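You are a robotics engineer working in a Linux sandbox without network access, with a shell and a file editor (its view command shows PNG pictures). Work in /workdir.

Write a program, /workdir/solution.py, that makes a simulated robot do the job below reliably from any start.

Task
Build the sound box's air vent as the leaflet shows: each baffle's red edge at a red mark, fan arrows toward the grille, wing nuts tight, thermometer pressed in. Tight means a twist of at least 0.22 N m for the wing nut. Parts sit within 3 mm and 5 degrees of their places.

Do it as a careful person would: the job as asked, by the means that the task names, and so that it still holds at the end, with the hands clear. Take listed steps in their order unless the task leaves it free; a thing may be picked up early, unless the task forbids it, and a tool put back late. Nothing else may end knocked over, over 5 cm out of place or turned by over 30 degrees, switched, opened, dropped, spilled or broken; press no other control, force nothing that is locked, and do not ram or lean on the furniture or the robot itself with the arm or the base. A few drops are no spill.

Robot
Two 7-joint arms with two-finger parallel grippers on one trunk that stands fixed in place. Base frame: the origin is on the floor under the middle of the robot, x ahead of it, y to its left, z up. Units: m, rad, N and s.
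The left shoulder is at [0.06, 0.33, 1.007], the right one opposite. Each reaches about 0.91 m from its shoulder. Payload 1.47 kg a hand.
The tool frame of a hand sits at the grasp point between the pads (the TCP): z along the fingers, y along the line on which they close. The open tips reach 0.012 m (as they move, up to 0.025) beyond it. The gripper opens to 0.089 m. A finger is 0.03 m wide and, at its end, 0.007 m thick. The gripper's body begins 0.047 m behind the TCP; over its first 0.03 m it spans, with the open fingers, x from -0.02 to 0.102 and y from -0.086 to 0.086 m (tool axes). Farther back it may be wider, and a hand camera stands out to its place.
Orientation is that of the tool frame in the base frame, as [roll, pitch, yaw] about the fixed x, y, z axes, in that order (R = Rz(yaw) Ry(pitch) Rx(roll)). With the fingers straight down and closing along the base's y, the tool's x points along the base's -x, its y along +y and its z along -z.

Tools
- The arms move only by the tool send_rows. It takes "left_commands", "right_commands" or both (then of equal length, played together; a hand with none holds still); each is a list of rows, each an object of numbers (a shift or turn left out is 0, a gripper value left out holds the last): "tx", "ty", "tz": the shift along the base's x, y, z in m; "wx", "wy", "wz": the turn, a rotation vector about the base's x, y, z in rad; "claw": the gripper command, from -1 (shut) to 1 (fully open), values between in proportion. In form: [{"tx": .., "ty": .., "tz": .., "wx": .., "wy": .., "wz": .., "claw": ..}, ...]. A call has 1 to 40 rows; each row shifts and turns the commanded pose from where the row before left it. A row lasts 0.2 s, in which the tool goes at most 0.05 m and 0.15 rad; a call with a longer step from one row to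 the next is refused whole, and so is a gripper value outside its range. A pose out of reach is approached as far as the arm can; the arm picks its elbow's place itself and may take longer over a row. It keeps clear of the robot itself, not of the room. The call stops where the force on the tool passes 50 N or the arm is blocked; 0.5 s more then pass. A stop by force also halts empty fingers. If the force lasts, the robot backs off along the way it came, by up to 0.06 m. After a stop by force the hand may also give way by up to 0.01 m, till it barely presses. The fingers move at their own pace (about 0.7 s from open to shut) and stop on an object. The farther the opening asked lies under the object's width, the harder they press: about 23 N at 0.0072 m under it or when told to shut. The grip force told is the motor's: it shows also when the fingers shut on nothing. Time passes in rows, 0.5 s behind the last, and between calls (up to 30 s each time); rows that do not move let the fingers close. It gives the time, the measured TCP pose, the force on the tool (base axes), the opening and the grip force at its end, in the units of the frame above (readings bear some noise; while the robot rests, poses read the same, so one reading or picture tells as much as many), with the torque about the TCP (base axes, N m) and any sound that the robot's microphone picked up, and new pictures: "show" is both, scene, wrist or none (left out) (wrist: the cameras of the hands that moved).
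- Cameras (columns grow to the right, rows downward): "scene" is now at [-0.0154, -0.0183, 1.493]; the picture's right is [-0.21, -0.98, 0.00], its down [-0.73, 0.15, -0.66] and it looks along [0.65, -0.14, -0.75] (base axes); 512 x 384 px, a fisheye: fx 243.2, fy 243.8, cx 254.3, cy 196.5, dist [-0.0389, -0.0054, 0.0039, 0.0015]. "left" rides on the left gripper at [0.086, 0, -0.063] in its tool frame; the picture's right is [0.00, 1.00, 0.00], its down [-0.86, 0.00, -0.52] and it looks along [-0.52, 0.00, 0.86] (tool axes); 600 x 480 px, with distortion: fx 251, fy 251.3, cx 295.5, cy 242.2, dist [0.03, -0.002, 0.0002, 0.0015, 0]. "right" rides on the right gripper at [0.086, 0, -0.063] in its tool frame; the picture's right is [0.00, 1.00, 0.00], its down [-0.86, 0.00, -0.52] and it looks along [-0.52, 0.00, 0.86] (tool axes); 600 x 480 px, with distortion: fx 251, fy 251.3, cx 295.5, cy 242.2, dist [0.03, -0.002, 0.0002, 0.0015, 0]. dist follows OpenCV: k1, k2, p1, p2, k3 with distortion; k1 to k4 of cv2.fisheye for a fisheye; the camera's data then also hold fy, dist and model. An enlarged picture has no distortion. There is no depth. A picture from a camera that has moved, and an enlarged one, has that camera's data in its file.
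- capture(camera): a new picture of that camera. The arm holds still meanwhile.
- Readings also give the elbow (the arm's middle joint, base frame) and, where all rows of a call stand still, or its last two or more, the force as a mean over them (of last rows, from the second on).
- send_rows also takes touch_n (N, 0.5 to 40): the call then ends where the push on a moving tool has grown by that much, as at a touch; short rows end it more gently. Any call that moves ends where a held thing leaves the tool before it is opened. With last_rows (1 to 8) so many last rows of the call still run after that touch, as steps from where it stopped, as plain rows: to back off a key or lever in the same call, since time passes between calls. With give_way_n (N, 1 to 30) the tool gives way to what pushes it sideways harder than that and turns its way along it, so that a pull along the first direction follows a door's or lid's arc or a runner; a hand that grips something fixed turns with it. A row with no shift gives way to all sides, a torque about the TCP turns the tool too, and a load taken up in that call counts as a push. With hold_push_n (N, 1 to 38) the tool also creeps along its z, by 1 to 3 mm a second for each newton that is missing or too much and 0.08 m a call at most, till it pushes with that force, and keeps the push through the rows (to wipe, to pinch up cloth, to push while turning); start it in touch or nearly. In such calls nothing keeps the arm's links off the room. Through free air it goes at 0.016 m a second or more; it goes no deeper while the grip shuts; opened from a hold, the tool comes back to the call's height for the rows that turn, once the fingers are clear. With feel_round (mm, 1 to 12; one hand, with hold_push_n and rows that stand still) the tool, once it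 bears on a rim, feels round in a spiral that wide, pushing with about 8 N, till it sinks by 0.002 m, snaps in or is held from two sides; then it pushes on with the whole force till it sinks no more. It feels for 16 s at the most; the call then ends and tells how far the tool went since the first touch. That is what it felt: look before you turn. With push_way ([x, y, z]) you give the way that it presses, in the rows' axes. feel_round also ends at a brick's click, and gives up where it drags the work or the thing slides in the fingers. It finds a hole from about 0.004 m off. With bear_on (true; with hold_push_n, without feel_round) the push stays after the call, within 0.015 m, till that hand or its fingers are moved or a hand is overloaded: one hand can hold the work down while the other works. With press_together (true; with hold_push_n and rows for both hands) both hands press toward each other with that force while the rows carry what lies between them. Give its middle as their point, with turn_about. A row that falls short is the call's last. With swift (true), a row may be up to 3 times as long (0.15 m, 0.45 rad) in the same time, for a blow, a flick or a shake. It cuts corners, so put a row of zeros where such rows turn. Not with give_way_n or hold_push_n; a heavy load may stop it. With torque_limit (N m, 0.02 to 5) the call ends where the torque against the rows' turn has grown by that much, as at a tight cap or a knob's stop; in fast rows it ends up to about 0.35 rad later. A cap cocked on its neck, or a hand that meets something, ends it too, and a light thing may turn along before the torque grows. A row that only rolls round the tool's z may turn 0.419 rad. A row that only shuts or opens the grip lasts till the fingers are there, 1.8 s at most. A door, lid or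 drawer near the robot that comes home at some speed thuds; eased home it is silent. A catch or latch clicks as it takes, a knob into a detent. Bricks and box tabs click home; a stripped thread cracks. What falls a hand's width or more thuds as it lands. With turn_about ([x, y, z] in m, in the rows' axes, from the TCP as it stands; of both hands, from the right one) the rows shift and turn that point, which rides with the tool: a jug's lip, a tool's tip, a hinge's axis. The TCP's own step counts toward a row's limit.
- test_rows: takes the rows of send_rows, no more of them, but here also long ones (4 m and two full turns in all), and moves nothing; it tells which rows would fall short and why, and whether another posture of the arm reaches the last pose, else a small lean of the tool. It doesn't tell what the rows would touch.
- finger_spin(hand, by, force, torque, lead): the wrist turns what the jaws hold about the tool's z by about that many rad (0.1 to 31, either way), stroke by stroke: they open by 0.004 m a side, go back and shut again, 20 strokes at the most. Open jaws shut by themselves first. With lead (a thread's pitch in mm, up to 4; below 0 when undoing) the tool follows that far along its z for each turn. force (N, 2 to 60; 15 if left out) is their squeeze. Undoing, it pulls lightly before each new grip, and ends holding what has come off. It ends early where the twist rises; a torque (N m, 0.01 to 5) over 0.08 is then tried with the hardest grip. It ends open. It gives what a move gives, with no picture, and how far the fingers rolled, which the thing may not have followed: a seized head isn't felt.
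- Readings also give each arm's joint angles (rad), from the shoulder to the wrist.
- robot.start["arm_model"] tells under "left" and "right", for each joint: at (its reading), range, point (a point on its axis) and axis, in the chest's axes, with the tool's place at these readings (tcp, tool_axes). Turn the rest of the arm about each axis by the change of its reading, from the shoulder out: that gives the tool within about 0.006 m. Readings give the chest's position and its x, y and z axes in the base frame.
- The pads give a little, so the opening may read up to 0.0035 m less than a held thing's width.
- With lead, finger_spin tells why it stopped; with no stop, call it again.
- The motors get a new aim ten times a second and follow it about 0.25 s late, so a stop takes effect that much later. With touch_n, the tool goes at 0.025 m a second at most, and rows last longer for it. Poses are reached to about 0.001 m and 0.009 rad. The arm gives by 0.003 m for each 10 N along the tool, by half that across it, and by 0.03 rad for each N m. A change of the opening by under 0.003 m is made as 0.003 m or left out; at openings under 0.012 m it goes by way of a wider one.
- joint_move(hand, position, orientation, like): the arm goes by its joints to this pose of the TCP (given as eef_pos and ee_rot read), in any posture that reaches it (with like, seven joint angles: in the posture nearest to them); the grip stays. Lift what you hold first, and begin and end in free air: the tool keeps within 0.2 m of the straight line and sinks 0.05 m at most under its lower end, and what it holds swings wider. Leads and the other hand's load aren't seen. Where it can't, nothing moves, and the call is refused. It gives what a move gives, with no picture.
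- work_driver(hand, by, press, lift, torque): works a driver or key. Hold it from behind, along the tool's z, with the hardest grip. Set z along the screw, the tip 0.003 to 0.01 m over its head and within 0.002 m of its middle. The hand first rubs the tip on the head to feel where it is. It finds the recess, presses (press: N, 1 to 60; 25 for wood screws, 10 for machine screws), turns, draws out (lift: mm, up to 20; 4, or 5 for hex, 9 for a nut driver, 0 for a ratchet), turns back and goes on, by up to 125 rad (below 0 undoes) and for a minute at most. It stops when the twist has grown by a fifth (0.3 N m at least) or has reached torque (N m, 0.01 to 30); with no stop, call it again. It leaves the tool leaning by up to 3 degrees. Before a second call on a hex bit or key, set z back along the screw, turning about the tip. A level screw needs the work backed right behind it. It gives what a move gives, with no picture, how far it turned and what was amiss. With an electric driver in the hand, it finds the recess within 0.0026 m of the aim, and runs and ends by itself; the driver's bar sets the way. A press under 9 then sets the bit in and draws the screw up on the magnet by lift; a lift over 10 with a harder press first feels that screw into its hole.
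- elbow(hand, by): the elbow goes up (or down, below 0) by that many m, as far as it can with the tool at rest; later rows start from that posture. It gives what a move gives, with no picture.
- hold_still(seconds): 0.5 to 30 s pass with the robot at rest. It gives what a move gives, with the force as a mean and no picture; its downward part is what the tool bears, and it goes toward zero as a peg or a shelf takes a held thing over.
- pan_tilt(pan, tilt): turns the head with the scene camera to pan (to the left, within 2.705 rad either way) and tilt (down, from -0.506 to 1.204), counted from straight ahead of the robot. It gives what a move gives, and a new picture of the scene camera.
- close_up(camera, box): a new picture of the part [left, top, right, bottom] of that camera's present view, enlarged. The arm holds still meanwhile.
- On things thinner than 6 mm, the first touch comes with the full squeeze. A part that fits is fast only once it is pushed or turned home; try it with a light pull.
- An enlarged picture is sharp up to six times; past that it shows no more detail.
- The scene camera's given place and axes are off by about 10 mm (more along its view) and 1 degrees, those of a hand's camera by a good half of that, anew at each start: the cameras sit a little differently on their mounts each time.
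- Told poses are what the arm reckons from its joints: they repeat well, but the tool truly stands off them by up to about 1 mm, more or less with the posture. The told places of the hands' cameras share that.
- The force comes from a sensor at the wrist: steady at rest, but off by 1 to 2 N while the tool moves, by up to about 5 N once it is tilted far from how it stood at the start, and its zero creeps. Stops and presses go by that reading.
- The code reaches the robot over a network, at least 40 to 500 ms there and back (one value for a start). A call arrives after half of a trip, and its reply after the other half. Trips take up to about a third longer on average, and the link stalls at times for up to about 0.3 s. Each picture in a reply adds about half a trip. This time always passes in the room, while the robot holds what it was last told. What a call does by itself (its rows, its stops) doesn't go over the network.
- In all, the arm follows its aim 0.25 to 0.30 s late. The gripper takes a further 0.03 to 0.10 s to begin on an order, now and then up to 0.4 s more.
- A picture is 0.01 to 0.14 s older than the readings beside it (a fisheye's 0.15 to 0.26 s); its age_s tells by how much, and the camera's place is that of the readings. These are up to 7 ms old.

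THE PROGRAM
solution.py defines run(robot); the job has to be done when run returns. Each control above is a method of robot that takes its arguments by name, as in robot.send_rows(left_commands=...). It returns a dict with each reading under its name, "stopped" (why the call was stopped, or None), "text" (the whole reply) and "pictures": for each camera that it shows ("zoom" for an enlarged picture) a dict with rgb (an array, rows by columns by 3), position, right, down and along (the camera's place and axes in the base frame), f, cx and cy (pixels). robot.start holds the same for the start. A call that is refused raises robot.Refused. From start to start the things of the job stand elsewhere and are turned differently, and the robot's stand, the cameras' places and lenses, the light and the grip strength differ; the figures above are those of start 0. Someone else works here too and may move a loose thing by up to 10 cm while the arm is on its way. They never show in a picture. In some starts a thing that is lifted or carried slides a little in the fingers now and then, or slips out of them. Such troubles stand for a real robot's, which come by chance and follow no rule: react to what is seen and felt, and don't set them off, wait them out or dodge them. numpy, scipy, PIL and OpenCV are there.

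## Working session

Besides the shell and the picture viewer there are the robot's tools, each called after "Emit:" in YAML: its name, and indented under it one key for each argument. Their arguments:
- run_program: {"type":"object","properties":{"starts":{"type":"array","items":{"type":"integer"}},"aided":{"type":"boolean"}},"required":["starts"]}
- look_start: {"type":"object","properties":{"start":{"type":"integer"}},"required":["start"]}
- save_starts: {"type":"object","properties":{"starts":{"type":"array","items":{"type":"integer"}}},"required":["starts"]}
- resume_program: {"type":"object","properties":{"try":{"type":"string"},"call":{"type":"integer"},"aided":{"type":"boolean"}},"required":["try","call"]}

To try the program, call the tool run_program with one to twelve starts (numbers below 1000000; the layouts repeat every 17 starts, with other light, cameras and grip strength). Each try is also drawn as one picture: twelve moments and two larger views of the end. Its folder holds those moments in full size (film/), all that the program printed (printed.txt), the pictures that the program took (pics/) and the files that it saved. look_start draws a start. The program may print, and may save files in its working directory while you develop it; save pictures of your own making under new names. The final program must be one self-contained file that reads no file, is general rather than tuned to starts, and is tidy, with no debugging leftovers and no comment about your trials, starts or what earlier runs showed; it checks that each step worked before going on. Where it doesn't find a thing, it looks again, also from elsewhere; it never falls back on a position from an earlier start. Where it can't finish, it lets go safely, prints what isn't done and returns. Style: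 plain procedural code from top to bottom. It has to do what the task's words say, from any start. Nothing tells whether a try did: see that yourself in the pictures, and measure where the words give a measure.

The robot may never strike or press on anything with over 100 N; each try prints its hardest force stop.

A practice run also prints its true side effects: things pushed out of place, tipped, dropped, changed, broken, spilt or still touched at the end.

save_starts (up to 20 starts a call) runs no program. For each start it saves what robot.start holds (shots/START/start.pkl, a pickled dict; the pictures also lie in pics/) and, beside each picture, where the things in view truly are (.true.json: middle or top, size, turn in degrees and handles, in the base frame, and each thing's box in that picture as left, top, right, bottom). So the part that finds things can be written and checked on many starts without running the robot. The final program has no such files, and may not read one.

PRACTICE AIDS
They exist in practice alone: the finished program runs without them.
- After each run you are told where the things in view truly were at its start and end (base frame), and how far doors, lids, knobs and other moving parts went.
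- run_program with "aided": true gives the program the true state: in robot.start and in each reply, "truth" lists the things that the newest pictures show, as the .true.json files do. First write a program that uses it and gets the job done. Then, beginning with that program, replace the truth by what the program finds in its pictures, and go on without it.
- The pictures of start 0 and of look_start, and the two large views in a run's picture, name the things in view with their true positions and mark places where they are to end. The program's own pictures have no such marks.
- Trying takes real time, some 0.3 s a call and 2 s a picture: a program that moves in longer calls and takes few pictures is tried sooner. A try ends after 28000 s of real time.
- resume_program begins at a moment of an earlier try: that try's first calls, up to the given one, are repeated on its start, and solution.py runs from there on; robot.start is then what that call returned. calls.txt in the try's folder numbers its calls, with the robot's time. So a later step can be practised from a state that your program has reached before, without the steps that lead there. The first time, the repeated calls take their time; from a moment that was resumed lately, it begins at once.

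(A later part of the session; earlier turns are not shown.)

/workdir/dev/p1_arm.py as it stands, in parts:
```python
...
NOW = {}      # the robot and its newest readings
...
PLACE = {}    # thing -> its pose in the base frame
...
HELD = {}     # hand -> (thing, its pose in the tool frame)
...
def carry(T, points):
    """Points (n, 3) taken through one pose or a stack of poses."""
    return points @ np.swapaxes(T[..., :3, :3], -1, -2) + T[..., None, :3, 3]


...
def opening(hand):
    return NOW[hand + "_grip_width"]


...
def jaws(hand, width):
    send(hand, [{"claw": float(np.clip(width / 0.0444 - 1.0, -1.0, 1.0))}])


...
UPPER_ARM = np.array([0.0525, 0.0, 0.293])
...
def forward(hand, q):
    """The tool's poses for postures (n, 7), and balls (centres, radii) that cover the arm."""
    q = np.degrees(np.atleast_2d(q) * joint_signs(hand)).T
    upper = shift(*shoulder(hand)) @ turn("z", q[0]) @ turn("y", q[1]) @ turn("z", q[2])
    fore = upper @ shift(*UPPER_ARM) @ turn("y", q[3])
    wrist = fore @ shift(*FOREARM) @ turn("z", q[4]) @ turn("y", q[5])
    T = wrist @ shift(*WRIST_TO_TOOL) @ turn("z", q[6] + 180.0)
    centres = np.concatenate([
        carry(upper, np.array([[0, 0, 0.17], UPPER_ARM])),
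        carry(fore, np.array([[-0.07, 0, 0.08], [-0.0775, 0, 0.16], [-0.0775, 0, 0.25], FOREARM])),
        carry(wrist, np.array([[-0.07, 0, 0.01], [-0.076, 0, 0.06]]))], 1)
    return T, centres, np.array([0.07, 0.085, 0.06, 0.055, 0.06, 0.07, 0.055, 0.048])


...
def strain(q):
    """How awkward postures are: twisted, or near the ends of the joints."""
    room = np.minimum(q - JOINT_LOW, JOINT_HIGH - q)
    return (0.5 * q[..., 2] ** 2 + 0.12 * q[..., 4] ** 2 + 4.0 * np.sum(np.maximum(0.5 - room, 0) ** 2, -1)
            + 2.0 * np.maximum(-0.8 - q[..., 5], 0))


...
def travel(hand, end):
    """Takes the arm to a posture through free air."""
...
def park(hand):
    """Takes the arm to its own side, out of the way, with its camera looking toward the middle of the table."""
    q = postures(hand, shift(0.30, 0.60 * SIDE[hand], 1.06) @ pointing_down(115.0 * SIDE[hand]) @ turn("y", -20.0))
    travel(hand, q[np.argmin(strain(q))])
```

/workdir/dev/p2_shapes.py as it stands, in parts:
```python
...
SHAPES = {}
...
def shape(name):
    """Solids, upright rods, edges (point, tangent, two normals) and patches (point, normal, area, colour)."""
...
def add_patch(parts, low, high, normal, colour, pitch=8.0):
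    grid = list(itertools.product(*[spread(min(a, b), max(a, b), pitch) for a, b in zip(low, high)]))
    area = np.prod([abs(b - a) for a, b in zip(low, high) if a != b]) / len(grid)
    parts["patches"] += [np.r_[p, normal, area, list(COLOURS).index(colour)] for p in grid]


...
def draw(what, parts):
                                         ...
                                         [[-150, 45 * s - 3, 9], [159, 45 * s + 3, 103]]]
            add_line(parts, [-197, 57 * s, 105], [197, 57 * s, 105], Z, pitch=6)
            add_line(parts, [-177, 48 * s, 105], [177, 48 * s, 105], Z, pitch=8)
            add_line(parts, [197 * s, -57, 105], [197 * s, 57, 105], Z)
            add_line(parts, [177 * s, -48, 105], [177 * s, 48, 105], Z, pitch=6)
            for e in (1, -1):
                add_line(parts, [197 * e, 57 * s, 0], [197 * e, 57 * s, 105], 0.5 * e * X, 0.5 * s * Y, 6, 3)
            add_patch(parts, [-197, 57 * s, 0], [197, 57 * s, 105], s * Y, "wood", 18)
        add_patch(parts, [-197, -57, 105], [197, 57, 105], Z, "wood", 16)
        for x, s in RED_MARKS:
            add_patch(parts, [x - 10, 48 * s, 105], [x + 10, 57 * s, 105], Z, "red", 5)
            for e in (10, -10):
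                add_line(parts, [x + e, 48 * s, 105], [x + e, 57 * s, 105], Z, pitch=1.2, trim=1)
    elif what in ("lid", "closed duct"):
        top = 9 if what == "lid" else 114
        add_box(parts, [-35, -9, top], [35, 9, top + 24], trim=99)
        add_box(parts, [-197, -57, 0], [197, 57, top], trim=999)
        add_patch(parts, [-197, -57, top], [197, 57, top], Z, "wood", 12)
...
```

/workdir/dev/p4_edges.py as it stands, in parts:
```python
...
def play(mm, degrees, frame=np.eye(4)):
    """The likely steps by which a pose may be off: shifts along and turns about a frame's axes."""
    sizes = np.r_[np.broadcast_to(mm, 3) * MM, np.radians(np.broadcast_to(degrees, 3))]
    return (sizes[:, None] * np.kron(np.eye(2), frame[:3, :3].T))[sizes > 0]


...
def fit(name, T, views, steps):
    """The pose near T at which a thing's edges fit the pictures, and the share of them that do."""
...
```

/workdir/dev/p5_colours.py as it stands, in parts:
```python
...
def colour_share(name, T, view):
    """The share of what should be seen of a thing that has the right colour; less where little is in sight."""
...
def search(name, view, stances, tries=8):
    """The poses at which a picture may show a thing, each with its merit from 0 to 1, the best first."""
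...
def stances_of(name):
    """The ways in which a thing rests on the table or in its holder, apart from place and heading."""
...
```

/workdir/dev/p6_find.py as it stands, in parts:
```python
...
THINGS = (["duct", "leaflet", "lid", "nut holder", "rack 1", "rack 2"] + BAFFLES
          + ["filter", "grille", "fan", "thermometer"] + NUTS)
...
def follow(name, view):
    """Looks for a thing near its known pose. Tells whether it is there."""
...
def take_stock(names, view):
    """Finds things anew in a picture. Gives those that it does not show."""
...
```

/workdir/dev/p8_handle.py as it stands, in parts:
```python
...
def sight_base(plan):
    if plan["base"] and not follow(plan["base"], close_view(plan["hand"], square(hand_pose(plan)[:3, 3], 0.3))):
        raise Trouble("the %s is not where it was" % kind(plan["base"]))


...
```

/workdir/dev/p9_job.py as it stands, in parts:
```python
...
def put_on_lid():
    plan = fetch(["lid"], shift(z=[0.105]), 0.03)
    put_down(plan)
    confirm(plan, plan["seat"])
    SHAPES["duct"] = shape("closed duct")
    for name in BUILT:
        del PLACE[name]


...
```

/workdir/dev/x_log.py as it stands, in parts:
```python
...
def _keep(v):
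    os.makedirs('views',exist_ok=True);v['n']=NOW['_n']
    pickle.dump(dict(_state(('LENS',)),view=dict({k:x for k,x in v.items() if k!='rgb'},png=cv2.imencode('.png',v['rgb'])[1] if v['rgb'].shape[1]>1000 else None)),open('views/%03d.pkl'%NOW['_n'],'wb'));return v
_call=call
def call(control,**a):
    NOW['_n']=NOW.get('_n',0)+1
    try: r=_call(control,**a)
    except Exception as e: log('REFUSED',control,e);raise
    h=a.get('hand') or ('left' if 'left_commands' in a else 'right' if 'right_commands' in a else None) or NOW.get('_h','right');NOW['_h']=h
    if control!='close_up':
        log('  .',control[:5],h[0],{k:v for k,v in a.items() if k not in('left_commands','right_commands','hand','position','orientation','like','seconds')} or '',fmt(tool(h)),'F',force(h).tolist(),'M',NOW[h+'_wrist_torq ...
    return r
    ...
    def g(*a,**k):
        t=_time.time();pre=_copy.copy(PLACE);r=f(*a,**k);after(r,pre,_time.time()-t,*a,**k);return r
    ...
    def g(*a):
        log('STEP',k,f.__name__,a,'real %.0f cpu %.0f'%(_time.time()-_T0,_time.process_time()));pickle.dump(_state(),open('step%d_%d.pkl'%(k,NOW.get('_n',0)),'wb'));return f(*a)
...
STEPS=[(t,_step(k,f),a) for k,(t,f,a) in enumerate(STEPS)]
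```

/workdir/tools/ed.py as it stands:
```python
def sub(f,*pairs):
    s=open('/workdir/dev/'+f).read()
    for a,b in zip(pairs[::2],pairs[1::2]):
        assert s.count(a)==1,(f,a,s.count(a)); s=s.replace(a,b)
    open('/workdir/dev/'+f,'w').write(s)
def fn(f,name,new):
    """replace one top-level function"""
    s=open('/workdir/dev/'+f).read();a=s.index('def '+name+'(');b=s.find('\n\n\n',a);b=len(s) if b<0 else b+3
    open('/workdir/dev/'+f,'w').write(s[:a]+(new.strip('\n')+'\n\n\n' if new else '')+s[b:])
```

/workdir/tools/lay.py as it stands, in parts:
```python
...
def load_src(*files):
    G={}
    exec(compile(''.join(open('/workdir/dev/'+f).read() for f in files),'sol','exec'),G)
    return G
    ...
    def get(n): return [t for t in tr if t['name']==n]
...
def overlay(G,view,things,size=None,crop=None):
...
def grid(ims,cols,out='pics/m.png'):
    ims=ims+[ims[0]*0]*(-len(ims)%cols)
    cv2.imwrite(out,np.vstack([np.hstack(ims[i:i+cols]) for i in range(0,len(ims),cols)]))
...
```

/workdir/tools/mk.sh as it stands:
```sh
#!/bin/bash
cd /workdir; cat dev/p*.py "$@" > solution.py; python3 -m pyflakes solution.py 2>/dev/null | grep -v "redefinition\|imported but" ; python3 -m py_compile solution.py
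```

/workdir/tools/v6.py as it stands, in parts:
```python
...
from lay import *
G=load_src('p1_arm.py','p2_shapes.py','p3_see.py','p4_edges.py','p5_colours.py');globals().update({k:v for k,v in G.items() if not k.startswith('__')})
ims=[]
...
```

```bash
cd /workdir; grep -v '  \. ' runs/011_start1/log.txt | cut -c1-190 | grep -v "fit follow" | head -150
```

```text
[11 13] SEARCH duct ['0.70', '0.60', '0.57'] (577.9 -89.0 731.4 | -0.1 -0.0 92.8) ERR(-3.2 6.0 1.4 yaw -0 tilt 0/0) 1.7s
[11 13] fit find_duct duct [('s', 11)] share 0.96 d (-6.9 2.8 6.5 | 0.6 0.6 0.5) ERR(-9.5 8.2 8.0 yaw 0 tilt 1/0)
[11 13] fit find_duct duct [('s', 11)] share 0.96 d (-0.0 0.0 0.0 | 0.0 0.0 0.0) ERR(-9.5 8.2 8.0 yaw 0 tilt 1/0)
[11 13] fit find_duct duct [('s', 11)] share 0.96 d (-0.0 0.0 0.0 | 0.0 0.0 0.0) ERR(-9.5 8.2 8.0 yaw 0 tilt 1/0)
[11 13] fit find_duct duct [('s', 11)] share 0.96 d (-26.3 -4.3 25.9 | 0.4 2.0 0.4) ERR(-9.4 8.2 8.0 yaw 0 tilt 1/0)
[11 13] fit find_duct duct [('s', 11)] share 0.96 d (-0.1 0.0 0.0 | 0.0 0.0 0.0) ERR(-9.5 8.2 8.0 yaw 0 tilt 1/0)
[11 13] fit find_duct duct [('s', 11)] share 0.96 d (-0.0 0.0 0.0 | 0.0 0.0 0.0) ERR(-9.5 8.2 8.0 yaw 0 tilt 1/0)
[11 13] fit find_duct duct [('s', 11)] share 0.84 d (-26.3 -4.4 26.0 | 0.3 2.0 0.3) ERR(-9.3 8.2 7.8 yaw 0 tilt 1/0)
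[11 13] fit find_duct duct [('s', 11)] share 0.84 d (-0.1 0.0 0.1 | 0.0 0.0 0.0) ERR(-9.4 8.2 7.9 yaw 0 tilt 1/0)
[11 13] fit find_duct duct [('s', 11)] share 0.84 d (-0.0 0.0 0.0 | 0.0 0.0 0.0) ERR(-9.4 8.2 7.9 yaw 0 tilt 1/0)
[11 13] fit find_duct duct [('s', 11)] share 0.72 d (7.3 -0.6 -5.6 | 1.4 -1.1 1.1) ERR(22.4 -5.9 -24.3 yaw 1 tilt 3/0)
[11 13] fit find_duct duct [('s', 11)] share 0.71 d (-0.1 -0.0 0.1 | 0.0 -0.0 0.0) ERR(22.3 -6.0 -24.2 yaw 1 tilt 3/0)
[11 13] fit find_duct duct [('s', 11)] share 0.70 d (0.3 -0.2 -0.3 | -0.0 -0.0 -0.0) ERR(22.6 -6.1 -24.5 yaw 1 tilt 3/0)
[11 13] SEARCH leaflet ['0.65', '0.65', '0.65'] (805.0 -123.6 867.2 | 60.0 -0.3 -82.4)  0.5s
[11 13] FOLLOW leaflet True colour 0.72
[27 44] fit fit_mount duct [('l', 15)] share 1.00 d (3.5 -3.3 5.4 | -0.3 0.1 -0.5) ERR(1.7 3.8 5.4 yaw -0 tilt 0/0)
[27 44] fit fit_mount duct [('l', 18)] share 0.98 d (2.0 -8.6 6.2 | -0.1 0.2 -0.8) ERR(0.4 -1.8 6.2 yaw -0 tilt 0/0)
[27 44] fit fit_mount duct [('l', 21)] share 1.00 d (-2.2 -9.2 3.8 | 0.5 0.1 -0.5) ERR(-3.9 -2.9 3.8 yaw -0 tilt 0/0)
[27 44] fit fit_mount duct [('l', 24)] share 0.98 d (-3.7 -2.7 1.0 | 0.1 -0.3 -0.4) ERR(-5.9 3.9 1.0 yaw -0 tilt 0/0)
[27 44] fit <genexpr> duct [('l', 15)] share 1.00 d (0.2 -0.1 0.0 | 0.0 0.0 0.0) ERR(-0.6 -0.1 0.0 yaw -0 tilt 0/0)
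[27 44] fit <genexpr> duct [('l', 18)] share 0.99 d (-0.0 0.1 0.0 | -0.0 -0.0 -0.0) ERR(-0.9 0.1 0.0 yaw -0 tilt 0/0)
[27 44] fit <genexpr> duct [('l', 21)] share 1.00 d (0.0 0.3 -0.0 | -0.0 0.0 0.0) ERR(-0.8 0.3 -0.0 yaw -0 tilt 0/0)
[27 44] fit <genexpr> duct [('l', 24)] share 0.98 d (-0.2 -0.2 -0.1 | 0.0 -0.0 -0.0) ERR(-1.1 -0.2 -0.1 yaw -0 tilt 0/0)
[27 44] MOUNT left True (-8.5 -3.0 2.4 | 0.2 0.4 -0.0) (580.1 -95.0 730.0 | 0.0 0.0 92.7) ERR(-0.9 0.0 0.0 yaw -0 tilt 0/0)
[41 68] fit fit_mount duct [('r', 30)] share 0.97 d (3.4 4.8 -2.1 | -0.0 -0.2 0.4) ERR(2.4 4.8 -2.1 yaw 0 tilt 0/0)
[41 68] fit fit_mount duct [('r', 33)] share 0.99 d (-2.5 2.2 -4.0 | 0.1 -0.1 0.4) ERR(-3.5 2.0 -4.0 yaw 0 tilt 0/0)
[41 68] fit fit_mount duct [('r', 36)] share 1.00 d (-2.0 -4.2 -2.5 | 0.1 0.1 0.4) ERR(-2.7 -4.3 -2.5 yaw 0 tilt 0/0)
[41 68] fit fit_mount duct [('r', 39)] share 0.97 d (5.2 -1.9 -0.3 | -0.1 0.1 0.5) ERR(4.5 -1.8 -0.3 yaw 0 tilt 0/0)
[41 68] fit <genexpr> duct [('r', 30)] share 0.97 d (0.2 0.2 0.0 | -0.0 0.0 -0.0) ERR(0.2 0.2 0.0 yaw -0 tilt 0/0)
[41 68] fit <genexpr> duct [('r', 33)] share 0.99 d (0.0 -0.3 -0.0 | 0.0 0.0 -0.0) ERR(0.1 -0.3 -0.0 yaw -0 tilt 0/0)
[41 68] fit <genexpr> duct [('r', 36)] share 1.00 d (-0.0 0.0 0.0 | -0.0 -0.0 0.0) ERR(-0.0 0.1 0.0 yaw -0 tilt 0/0)
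[41 68] fit <genexpr> duct [('r', 39)] share 0.97 d (-0.1 0.0 -0.1 | 0.0 0.0 0.0) ERR(-0.1 0.1 -0.1 yaw -0 tilt 0/0)
[41 68] MOUNT right True (5.6 0.9 -0.5 | -0.2 -0.2 0.3) (581.0 -95.0 730.0 | 0.0 0.0 92.7) ERR(0.0 0.0 0.0 yaw -0 tilt 0/0)
[50 72] FOLLOW duct True colour 0.91
[50 72] FOLLOW leaflet True colour 0.71
[50 72] SEARCH lid ['0.95', '0.95', '0.95'] (351.5 -92.8 730.6 | -0.2 -0.0 89.2) ERR(-0.6 1.2 1.1 yaw 0 tilt 0/0) 2.0s
[50 72] SEARCH nut holder ['0.86', '0.82', '0.82'] (632.0 -404.1 729.2 | -0.4 -0.2 98.2)  1.0s
[50 72] SEARCH rack 1 ['0.50', '0.50', '0.50'] (464.9 246.6 729.4 | 0.0 -0.1 102.0)  0.7s
[50 72] SEARCH rack 2 ['0.50', '0.50', '0.50'] (407.1 -416.5 729.3 | 0.1 -0.2 -89.3)  0.8s
[50 72] SEARCH baffle 1 ['0.74', '0.60', '0.60'] (449.4 320.5 779.9 | -0.0 -0.1 -77.5) ERR(2.4 1.5 -1.1 yaw 0 tilt 0/0) 1.6s
[50 72] SEARCH baffle 2 ['0.62', '0.59', '0.54'] (480.3 173.8 779.8 | -0.0 0.1 -77.9) ERR(1.3 0.8 -1.2 yaw 0 tilt 0/0) 0.8s
[50 72] SEARCH baffle 3 ['0.60', '0.57', '0.55'] (459.5 271.6 779.9 | -0.0 0.1 -77.8) ERR(1.5 0.6 -1.1 yaw 0 tilt 0/0) 1.5s
[50 72] SEARCH baffle 4 ['0.54', '0.32', '0.32'] (469.3 222.6 779.9 | -0.0 0.1 -77.8) ERR(1.3 0.6 -1.1 yaw 0 tilt 0/0) 0.8s
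[50 72] SEARCH filter ['0.92', '0.92', '0.92'] (406.7 -351.9 780.0 | -0.0 -0.2 -89.1) ERR(-0.3 0.1 -1.0 yaw -0 tilt 0/0) 0.8s
[50 72] SEARCH grille ['0.81', '0.81', '0.81'] (407.5 -412.0 779.6 | -0.2 -0.1 -90.2) ERR(-0.5 -0.0 -1.4 yaw -1 tilt 0/0) 0.5s
[50 72] SEARCH fan ['0.71', '0.71', '0.70'] (354.4 -589.7 777.9 | 0.1 0.3 135.9) ERR(-2.6 2.3 1.9 yaw -0 tilt 0/0) 0.6s
[50 72] SEARCH thermometer ['0.12', '0.00', '0.00'] (291.5 -514.4 751.7 | 72.7 -0.0 -151.6) ERR(-218.5 -1.1 -0.1 yaw 2 tilt 73/73) 0.6s
[50 72] FOLLOW lid True colour 0.95
[50 72] FOLLOW nut holder True colour 0.91
[50 72] FOLLOW rack 1 True colour 0.93
[50 72] FOLLOW rack 2 True colour 0.86
[50 72] FOLLOW baffle 1 True colour 0.80
[50 72] FOLLOW baffle 2 True colour 0.90
[50 72] FOLLOW baffle 3 True colour 0.76
[50 72] FOLLOW baffle 4 True colour 0.81
[50 72] FOLLOW filter True colour 0.96
[50 72] FOLLOW grille True colour 0.96
[50 72] FOLLOW fan True colour 0.76
[50 72] FOLLOW thermometer False colour 1.00
[50 72] SEARCH thermometer ['0.10', '0.02', '0.00'] (285.7 -502.5 751.7 | 72.7 -0.0 -151.7) ERR(-224.3 10.7 -0.1 yaw 2 tilt 73/73) 0.6s
[53 92] SEARCH thermometer ['0.15', '0.15', '0.14'] (763.1 -292.1 751.5 | 72.7 0.0 -55.1) ERR(263.9 267.0 -0.3 yaw -81 tilt 73/73) 0.9s
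[53 92] SEARCH wing nut 1 ['0.97', '0.97', '0.95'] (623.6 -345.0 790.1 | -0.0 0.0 7.8) ERR(-0.4 0.0 0.6 yaw -0 tilt 0/0) 0.4s
[53 92] SEARCH wing nut 2 ['0.95', '0.95', '0.20'] (631.1 -399.4 790.0 | 0.0 0.0 -172.3) ERR(0.1 -0.4 0.5 yaw -0 tilt 0/0) 0.4s
[53 92] FOLLOW thermometer False colour 0.93
[53 92] SEARCH thermometer ['0.16', '0.16', '0.15'] (761.4 -285.5 751.4 | 72.7 0.0 -65.3) ERR(265.0 268.7 -0.4 yaw 89 tilt 73/73) 0.4s
[53 92] FOLLOW wing nut 1 True colour 1.00
[53 92] FOLLOW wing nut 2 True colour 1.00
[56 97] SEARCH thermometer [] [] [] 0.3s
[56 97] SEARCH thermometer [] [] [] 0.0s
[59 101] SEARCH thermometer ['0.55', '0.50', '0.50'] (537.8 -569.5 751.3 | 72.8 0.0 25.3) ERR(-0.7 0.1 -0.5 yaw -1 tilt 73/73) 1.1s
[59 101] FOLLOW thermometer True colour 0.81
[59 101] STEP 0 put_in_plate (['filter'], -136, [0.0, 180.0]) real 105 cpu 28
[59 101] PLAN filter right to duct cost 0.5 grasp (-0.0 0.0 51.0 | 180.0 0.0 90.0) 0.4s
[63 107] FOLLOW filter True colour 0.82
[72 120] FOLLOW duct True colour 0.68
[74 120] fit anchor duct [('l', 74)] share 0.92 d (-2.4 -0.9 -2.4 | -0.0 -0.0 0.1) ERR(-2.3 -0.6 -1.9 yaw -0 tilt 0/0)
[75 120] fit anchor duct [('s', 75)] share 0.98 d (-0.4 -0.5 -0.3 | -0.1 -0.1 0.1) ERR(-0.3 -0.1 0.2 yaw -0 tilt 0/0)
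[75 120] fit sight_load filter [('r', 73), ('l', 74), ('s', 75)] share 0.82 d (0.7 0.3 1.0 | 0.5 0.1 -0.3) ERR(0.3 0.5 0.7 yaw -0 tilt 0/0)
[77 131] LOWER filter -0.1
[80 134] FOLLOW filter True colour 1.00
[80 134] STEP 1 put_in_plate (['fan'], 108, [0.0]) real 134 cpu 29
[80 134] PLAN fan right to duct cost 0.4 grasp (0.0 1.0 38.9 | 180.0 -10.0 -90.0) 0.2s
[85 140] FOLLOW fan True colour 0.79
[95 157] FOLLOW duct True colour 0.60
[97 157] fit anchor duct [('l', 97)] share 0.92 d (-1.5 -0.6 -1.9 | -0.0 0.0 0.1) ERR(-2.0 -0.7 -2.0 yaw -0 tilt 0/0)
[98 157] fit anchor duct [('s', 98)] share 0.98 d (0.7 -0.1 0.1 | -0.1 -0.1 0.0) ERR(0.0 -0.1 -0.0 yaw -0 tilt 0/0)
[98 157] fit sight_load fan [('r', 96), ('l', 97), ('s', 98)] share 0.88 d (0.4 -0.6 -0.3 | -0.2 0.4 -0.5) ERR(-0.8 0.4 1.0 yaw -1 tilt 1/1)
[100 168] LOWER fan 1.1
[103 170] FOLLOW fan True colour 0.91
[103 170] STEP 2 put_in_plate (['grille'], 149, [0.0, 180.0]) real 171 cpu 31
[103 170] PLAN grille right to duct cost 0.6 grasp (-0.0 -0.5 51.0 | 180.0 -5.0 90.0) 0.2s
[107 176] FOLLOW grille True colour 0.99
[116 192] FOLLOW duct True colour 0.58
[118 192] fit anchor duct [('l', 118)] share 0.93 d (-1.1 -0.9 -2.0 | 0.1 0.0 0.1) ERR(-2.0 -1.0 -2.1 yaw -0 tilt 0/0)
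[119 192] fit anchor duct [('s', 119)] share 0.97 d (0.7 -0.1 0.1 | -0.0 -0.0 -0.0) ERR(-0.2 -0.1 0.0 yaw -0 tilt 0/0)
[119 192] fit sight_load grille [('r', 117), ('l', 118), ('s', 119)] share 0.82 d (1.5 0.1 1.9 | 0.3 -0.3 -0.2) ERR(-0.1 -0.1 0.3 yaw -0 tilt 1/0)
[121 203] LOWER grille 0.4
[124 206] FOLLOW grille True colour 0.99
[124 206] STEP 3 put_in_plate (['baffle 1', 'baffle 2', 'baffle 3', 'baffle 4'], -88, [0.0]) real 200 cpu 32
[124 206] PLAN baffle 2 right to duct cost 0.3 grasp (0.0 -15.0 40.0 | 180.0 0.0 -90.0) 0.6s
[129 216] FOLLOW baffle 2 True colour 0.98
[138 232] FOLLOW duct True colour 0.58
[140 232] fit anchor duct [('l', 140)] share 0.91 d (-2.2 -0.8 -2.1 | 0.0 -0.0 0.2) ERR(-2.2 -0.6 -1.9 yaw -0 tilt 0/0)
[141 232] fit anchor duct [('s', 141)] share 0.98 d (-0.4 -0.3 -0.1 | -0.0 -0.1 0.1) ERR(-0.3 -0.1 0.1 yaw -0 tilt 0/0)
[141 232] fit sight_load baffle 2 [('r', 139), ('l', 140), ('s', 141)] share 0.79 d (0.7 0.1 1.4 | 0.3 -0.1 -0.5) ERR(0.2 0.1 0.3 yaw -0 tilt 0/0)
[143 243] LOWER baffle 2 0.2
[146 246] FOLLOW baffle 2 True colour 0.99
[146 246] STEP 4 put_in_plate (['baffle 1', 'baffle 2', 'baffle 3', 'baffle 4'], 8, [0.0]) real 233 cpu 34
[146 246] PLAN baffle 4 right to duct cost 0.5 grasp (0.0 -15.5 40.0 | 180.0 5.0 -90.0) 0.7s
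[151 254] FOLLOW baffle 4 True colour 0.98
[160 269] FOLLOW duct True colour 0.55
[162 269] fit anchor duct [('l', 162)] share 0.92 d (-0.7 -0.1 -1.2 | 0.1 -0.1 0.2) ERR(-1.1 -0.2 -1.2 yaw -0 tilt 0/0)
[163 269] fit anchor duct [('s', 163)] share 0.97 d (0.3 -0.1 -0.1 | -0.0 -0.1 0.1) ERR(-0.0 -0.1 -0.1 yaw -0 tilt 0/0)
[163 269] fit sight_load baffle 4 [('r', 161), ('l', 162), ('s', 163)] share 0.77 d (1.1 0.1 1.5 | 0.2 0.4 -0.5) ERR(0.1 0.2 0.6 yaw -1 tilt 1/0)
[165 280] LOWER baffle 4 0.4
[168 283] FOLLOW baffle 4 True colour 0.85
[168 283] STEP 5 put_in_plate (['baffle 1', 'baffle 2', 'baffle 3', 'baffle 4'], -40, [180.0]) real 263 cpu 37
[168 283] PLAN baffle 3 right to duct cost 0.6 grasp (-0.0 -17.1 39.6 | 180.0 -20.0 90.0) 0.3s
[174 290] FOLLOW baffle 3 True colour 1.00
[182 303] FOLLOW duct True colour 0.46
[184 303] fit anchor duct [('l', 184)] share 0.92 d (-2.3 -0.7 -2.0 | -0.0 -0.0 0.2) ERR(-2.3 -0.4 -1.9 yaw -0 tilt 0/0)
[185 303] fit anchor duct [('s', 185)] share 0.98 d (0.0 -0.4 -0.1 | -0.1 -0.1 0.1) ERR(-0.1 -0.1 -0.1 yaw -0 tilt 0/0)
[185 303] fit sight_load baffle 3 [('r', 183), ('l', 184), ('s', 185)] share 0.73 d (1.1 -0.1 1.4 | 0.1 -0.0 -0.3) ERR(-0.3 -0.0 0.7 yaw -1 tilt 0/1)
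[187 314] LOWER baffle 3 0.6
[190 317] FOLLOW baffle 3 True colour 0.97
[190 317] STEP 6 put_in_plate (['baffle 1', 'baffle 2', 'baffle 3', 'baffle 4'], 56, [180.0]) real 290 cpu 39
[190 317] PLAN baffle 1 left to duct cost 0.3 grasp (-0.0 -15.0 40.0 | 180.0 0.0 90.0) 0.1s
[197 327] FOLLOW baffle 1 True colour 0.96
[206 341] FOLLOW duct True colour 0.42
[208 341] fit anchor duct [('r', 208)] share 0.94 d (2.1 -0.5 1.2 | 0.2 0.0 -0.1) ERR(1.8 -0.4 1.2 yaw -0 tilt 0/0)
[209 341] fit anchor duct [('s', 209)] share 0.98 d (0.4 -0.4 -0.2 | -0.0 0.0 -0.1) ERR(0.1 -0.1 -0.1 yaw -0 tilt 0/0)
[209 341] fit sight_load baffle 1 [('l', 207), ('r', 208), ('s', 209)] share 0.84 d (-0.9 0.2 1.2 | -0.0 -0.1 0.1) ERR(-0.3 0.0 0.3 yaw -0 tilt 0/0)
[211 352] LOWER baffle 1 0.3
[214 354] FOLLOW baffle 1 True colour 0.98
[214 354] STEP 7 put_on_lid () real 320 cpu 40
[214 354] PLAN lid right to duct cost 0.3 grasp (0.0 0.0 36.5 | 180.0 0.0 0.0) 0.1s
[222 367] FOLLOW lid True colour 0.99
[231 381] FOLLOW duct False colour 0.00
[231 381] TROUBLE the duct is not where it was
```

View /workdir/runs/011_start1/film.png

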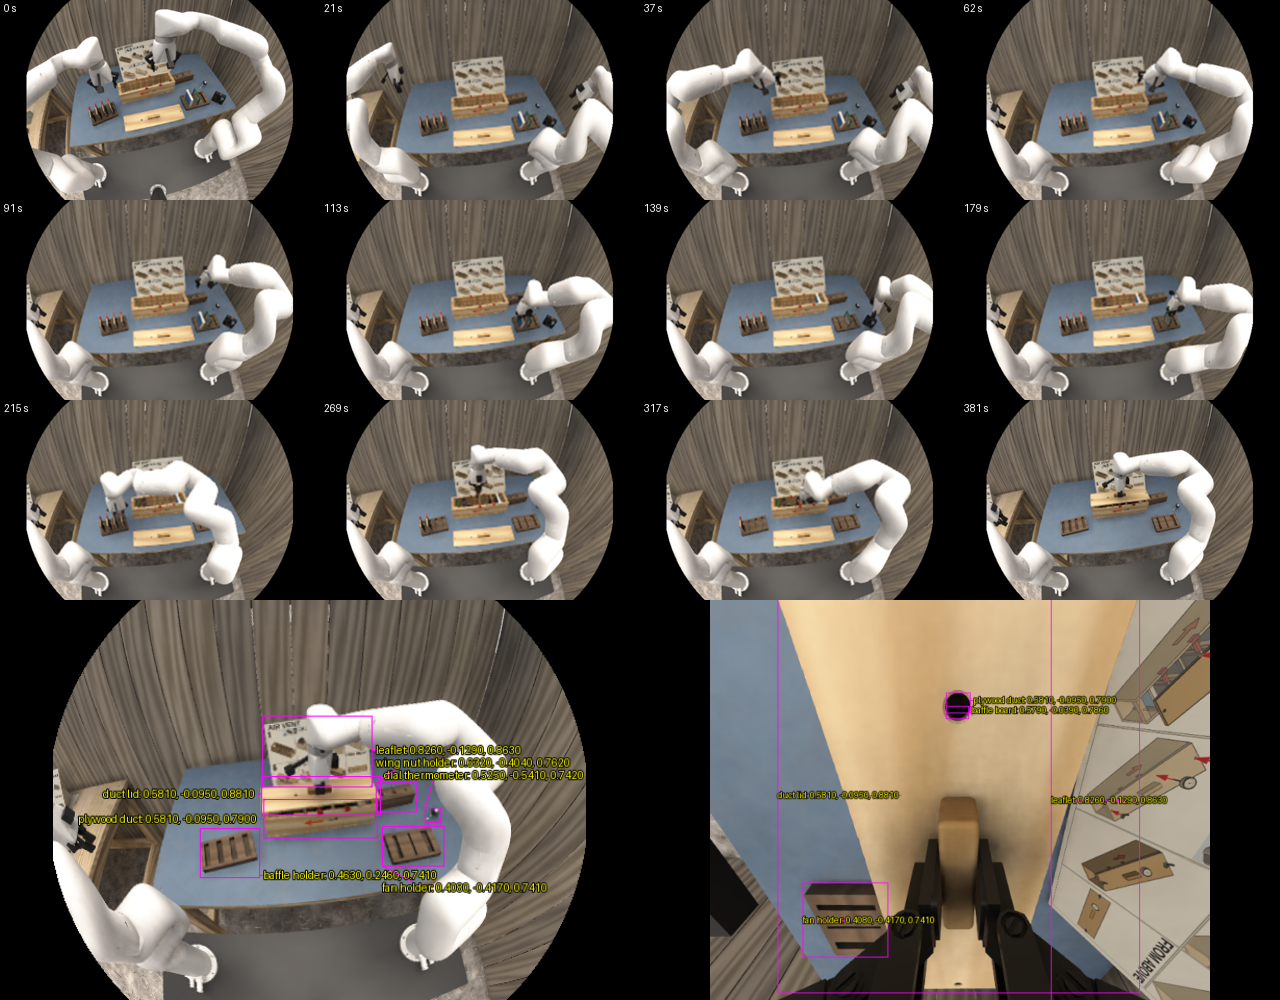

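```bash
cd /workdir; cat >> tools/lay.py <<'EOF'
def load_all(g):
    G=load_src(*[f.split('/')[-1] for f in sorted(glob.glob('/workdir/dev/p*.py'))]);g.update({k:v for k,v in G.items() if not k.startswith('__')});return G
def load_view(G,run,n):
    d=glob.glob(f'/workdir/runs/{run}')[0];S=pickle.load(open(f'{d}/views/{n:03d}.pkl','rb'));v=S.pop('view')
    G['NOW'].update(S.pop('now'));G['SHAPES'].pop('duct',None)
    if S.pop('closed'): G['SHAPES']['duct']=G['shape']('closed duct')
    for k,x in S.items():
        G[k].clear();(G[k].update if isinstance(x,dict) else G[k].extend)(x)
    v['rgb']=(cv2.imread(f'{d}/pics/{n:03d}_zoom.png') if v['png'] is None else cv2.imdecode(v['png'],1))[:,:,::-1].copy()
    return v
def label(im,t):
    cv2.putText(im,t,(3,14),0,.5,(0,255,255),1,cv2.LINE_AA);return im
EOF
cat > tools/show.py <<'EOF'
"""show.py cols size run:n[:thing,thing] ... -> pics/m.png (things as known before that picture)"""
import sys;sys.path.insert(0,'tools')
from lay import *
G=load_all(globals());ims=[];run=None
for a in sys.argv[3:]:
    p=a.split(':')
    if 'start' in p[0]: run=p.pop(0)
    v=load_view(G,run,int(p[0]));th=[(n,T) for n,T in PLACE.items() if len(p)>1 and (p[1]=='all' or any(n.startswith(k) for k in p[1].split(',')))]
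    ims.append(label(overlay(G,v,th,int(sys.argv[2])),f'{run} {p[0]} {v["camera"]}'))
grid(ims,int(sys.argv[1]))
EOF
ls runs/011_start1/pics | grep png | tr '\n' ' ' | cut -c1-600; python3 tools/show.py 1 1500 011_start1:50:all
```

```text
000_left.png 000_right.png 000_scene.png 007_scene.png 008_zoom.png 009_zoom.png 010_zoom.png 011_zoom.png 012_zoom.png 013_zoom.png 018_zoom.png 022_zoom.png 026_zoom.png 030_zoom.png 038_zoom.png 041_zoom.png 045_zoom.png 049_zoom.png 055_scene.png 056_zoom.png 057_zoom.png 058_zoom.png 059_zoom.png 060_zoom.png 061_zoom.png 065_zoom.png 069_zoom.png 072_zoom.png 078_zoom.png 089_zoom.png 090_zoom.png 091_zoom.png 092_zoom.png 098_zoom.png 104_zoom.png 116_zoom.png 117_zoom.png 118_zoom.png 119_zoom.png 125_zoom.png 129_zoom.png 140_zoom.png 141_zoom.png 142_zoom.png 143_zoom.png 149_zoom.pn
```

View /workdir/pics/m.png

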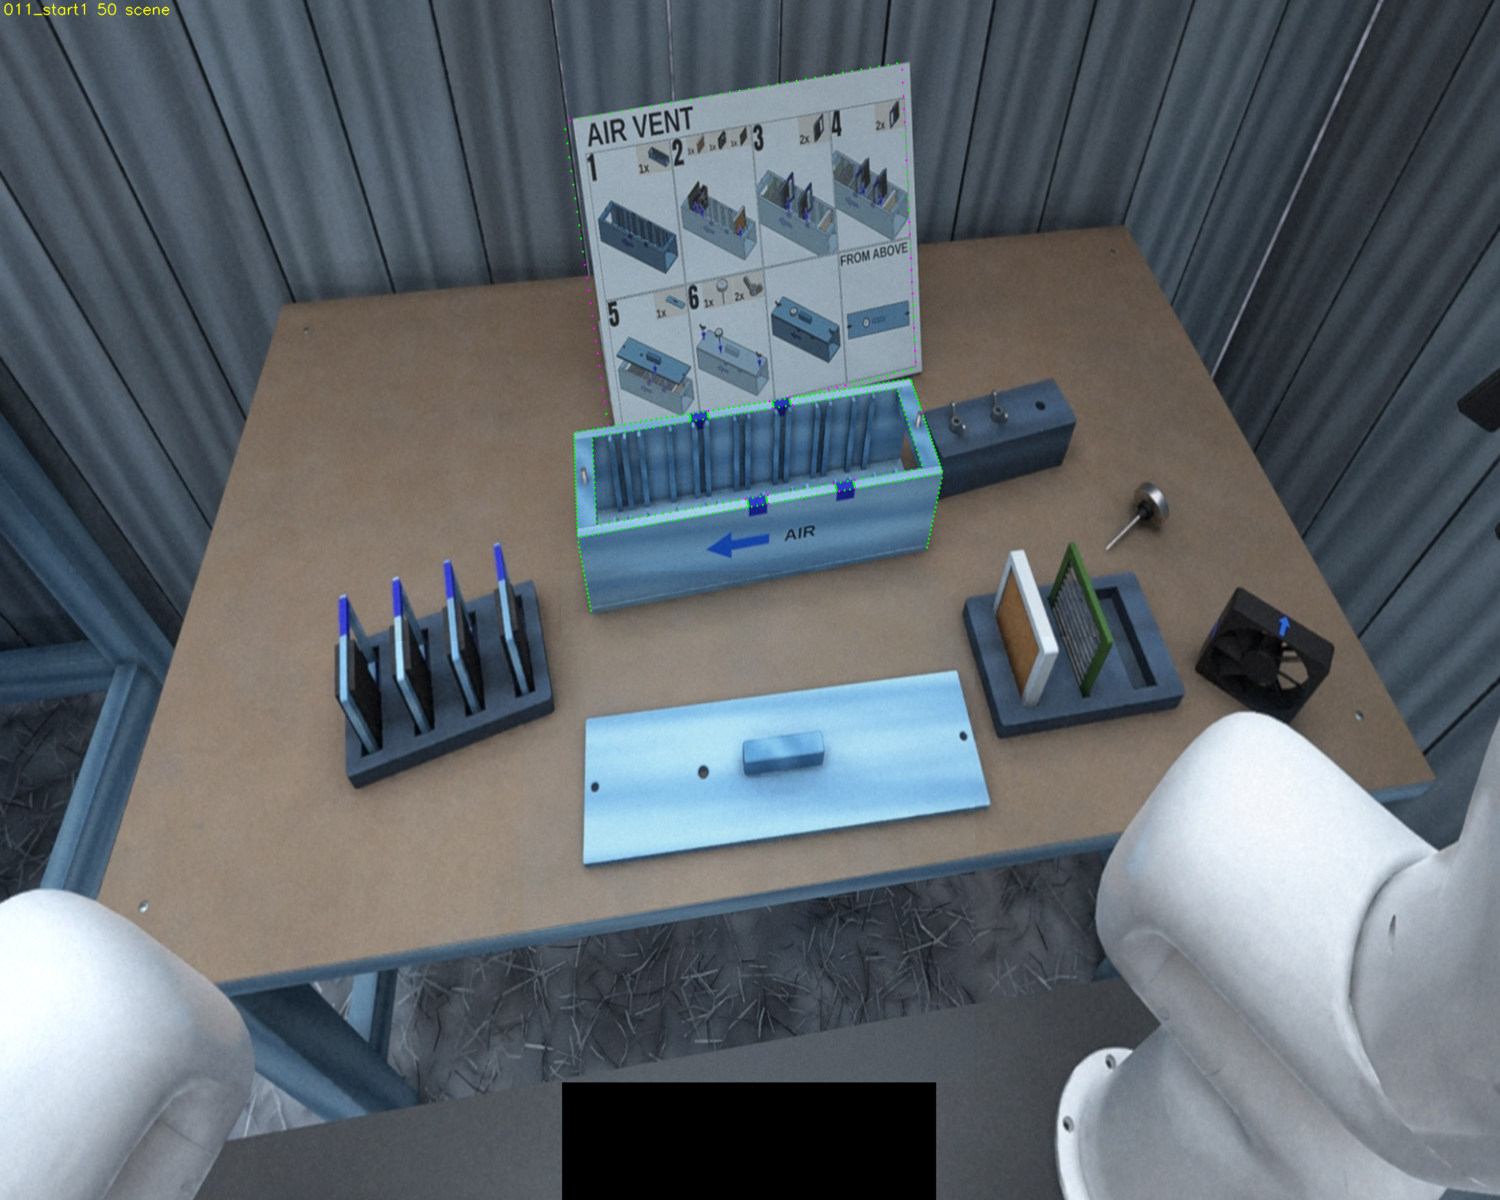

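```bash
cd /workdir; df -h . | tail -1; du -sh runs/011_start1; python3 - <<'EOF'
s=open('tools/lay.py').read()
s=s.replace("""    v['rgb']=(cv2.imread(f'{d}/pics/{n:03d}_zoom.png') if v['png'] is None else cv2.imdecode(v['png'],1))[:,:,::-1].copy()
""","""    if v['png'] is None:
        k=v.get('k') or sum('close_up' in l for l in open(d+'/calls.txt').readlines()[:n])
        v['rgb']=cv2.imread(sorted(glob.glob(d+'/pics/*_zoom.png'),key=lambda f:int(f.split('/')[-1].split('_')[0]))[k-1])[:,:,::-1].copy()
    else: v['rgb']=cv2.imdecode(v['png'],1)
""")
open('tools/lay.py','w').write(s)
s=open('dev/x_log.py').read()
s=s.replace("v['n']=NOW['_n']","v['n']=NOW['_n'];v['k']=NOW['_k']").replace("    try: r=_call(","    NOW['_k']=NOW.get('_k',0)+(control=='close_up')\n    try: r=_call(")
open('dev/x_log.py','w').write(s)
EOF
head -3 runs/011_start1/calls.txt; python3 tools/show.py 4 480 011_start1:63:filter 72:duct,filter 73:filter 74:filter 75:filter 80:filter 206:duct 207:baffle 208:baffle 209:baffle 222:lid 231:lid
```

```text
/dev/vda        252G  2.2G   79G   3% /
56M	runs/011_start1
1 4.6 s joint_move
2 5.7 s hold_still
3 10.6 s joint_move
```

View /workdir/pics/m.png

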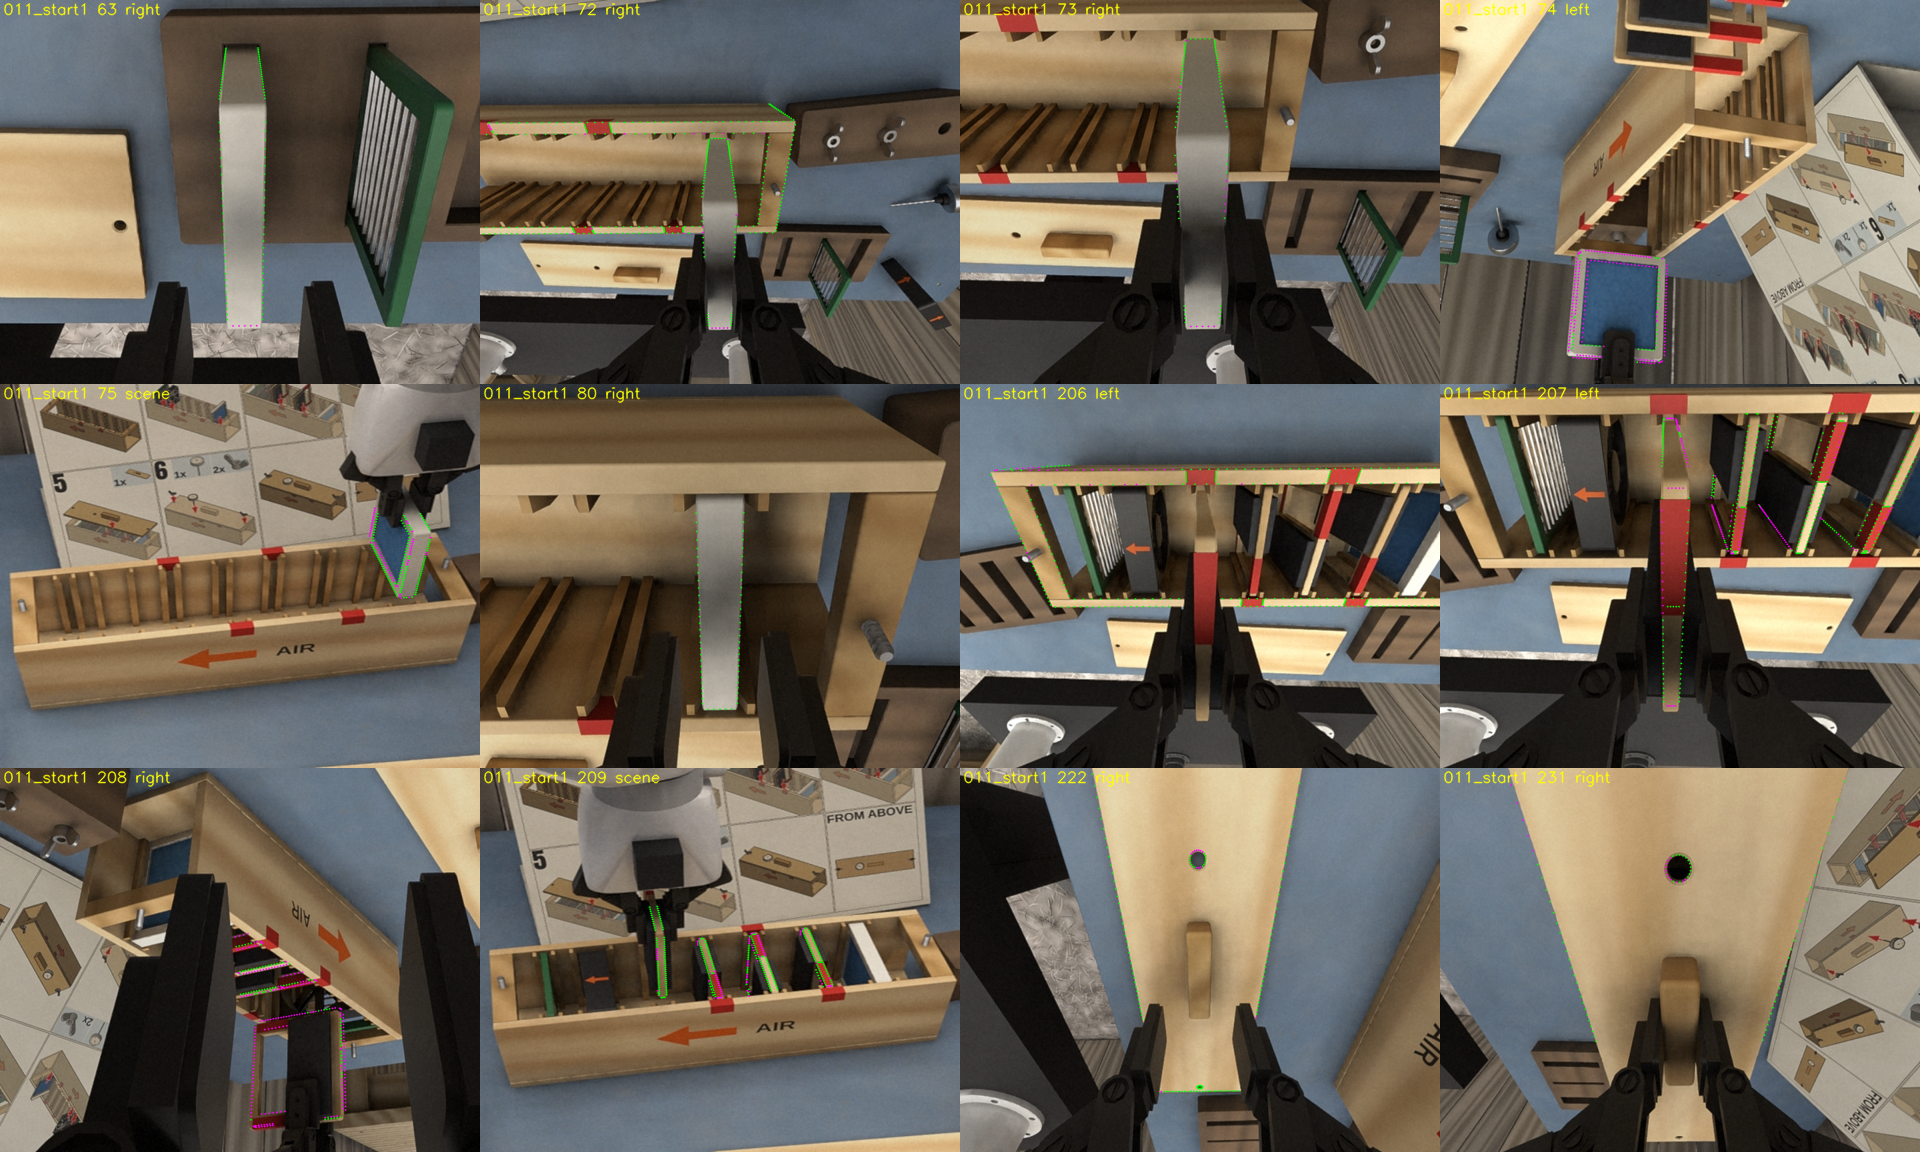

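```bash
cd /workdir; cat > /tmp/e.py <<'EOF'
import sys;sys.path.insert(0,'tools')
from ed import *
sub('p1_arm.py','carry(upper, np.array([[0, 0, 0.17], UPPER_ARM])),','carry(upper, np.array([[0, 0, 0], [0, 0, 0.17], UPPER_ARM])),',
 'np.array([0.07, 0.085, 0.06,','np.array([0.095, 0.07, 0.085, 0.06,',
 '''    travel(hand, q[np.argmin(strain(q))])
''','''    travel(hand, q[np.argmin(strain(q))])
    if hand not in HELD and opening(hand) < 0.085:
        jaws(hand, 0.089)
''')
sub('p2_shapes.py','''        add_patch(parts, [-197, -57, 105], [197, 57, 105], Z, "wood", 16)
''','''            add_patch(parts, [-197, 48 * s, 105], [197, 57 * s, 105], Z, "wood", 16)
            add_patch(parts, [177 * s, -48, 105], [197 * s, 48, 105], Z, "wood", 16)
''')
sub('p8_handle.py','''    if plan["base"] and not follow(''','''    if plan["base"] and plan["name"] != "lid" and not follow(''')
EOF
python3 /tmp/e.py
cat > dev/x_resume.py <<'EOF'

def _load(robot,f):
    S=pickle.load(open(f,'rb'));NOW.update(S.pop('now'));NOW.update(robot.start,robot=robot,_k=0)
    if S.pop('closed'): SHAPES['duct']=shape('closed duct')
    for k,x in S.items(): (globals()[k].update if isinstance(x,dict) else globals()[k].extend)(x)
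EOF
cat > tools/res.sh <<'EOF'
#!/bin/bash
# res.sh RUN STEP [LAST]
cd /workdir; F=$(ls runs/$1/step$2_*.pkl | head -1); echo $F
cat > /tmp/xr.py <<EOT
def run(robot):
    _load(robot,'/workdir/$F')
    for t,f,a in STEPS[$2:$3]: f(*a)
EOT
tools/mk.sh dev/x_log.py dev/x_resume.py /tmp/xr.py
EOF
chmod +x tools/res.sh; tools/res.sh 011_start1 7
cat > /tmp/t.py <<'EOF'
import sys;sys.path.insert(0,'tools')
from lay import *
G=load_all(globals())
v=load_view(G,'011_start1',50)
T,s=fit('leaflet',PLACE['leaflet'],[v],play(15,4));T,s=fit('leaflet',T,[v],play(15,4));print(T[:3,3],Rotation.from_matrix(T[:3,:3]).as_euler('xyz',degrees=True),s)
print([round(m,2) for m,T in search('duct',v,stances_of('duct'))])
take_stock(THINGS[2:-3],v)
print([(round(m,2),T[:3,3].round(3)) for m,T in search('thermometer',v,stances_of('thermometer'))])
for n in (72,95,116,138,160,182,206):
    v=load_view(G,'011_start1',n);print(round(colour_share('duct',PLACE['duct'],v),2),end=' ')
EOF
OMP_NUM_THREADS=1 python3 /tmp/t.py
```

```text
runs/011_start1/step7_214.pkl
[ 0.80835065 -0.13227052  0.86624358] [ 59.93035059  -0.57495683 -83.46914528] 0.89
[np.float64(0.91), np.float64(0.91), np.float64(0.69), np.float64(0.69), np.float64(0.25), np.float64(0.24), np.float64(0.13), np.float64(0.1)]
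[(np.float64(0.13), array([ 0.298, -0.528,  0.752])), (np.float64(0.11), array([ 0.296, -0.525,  0.752])), (np.float64(0.03), array([ 0.293, -0.538,  0.752])), (np.float64(0.0), array([ 0.287, -0.543,  0.752])), (np.float64(0.0), array([ 0.285, -0.572,  0.752])), (np.float64(0.0), array([ 0.285, -0.568,  0.752])), (np.float64(0.0), array([ 0.288, -0.543,  0.752])), (np.float64(0.0), array([ 0.285, -0.572,  0.752]))]
0.91 0.81 0.81 0.93 0.91 0.91 0.87 
```

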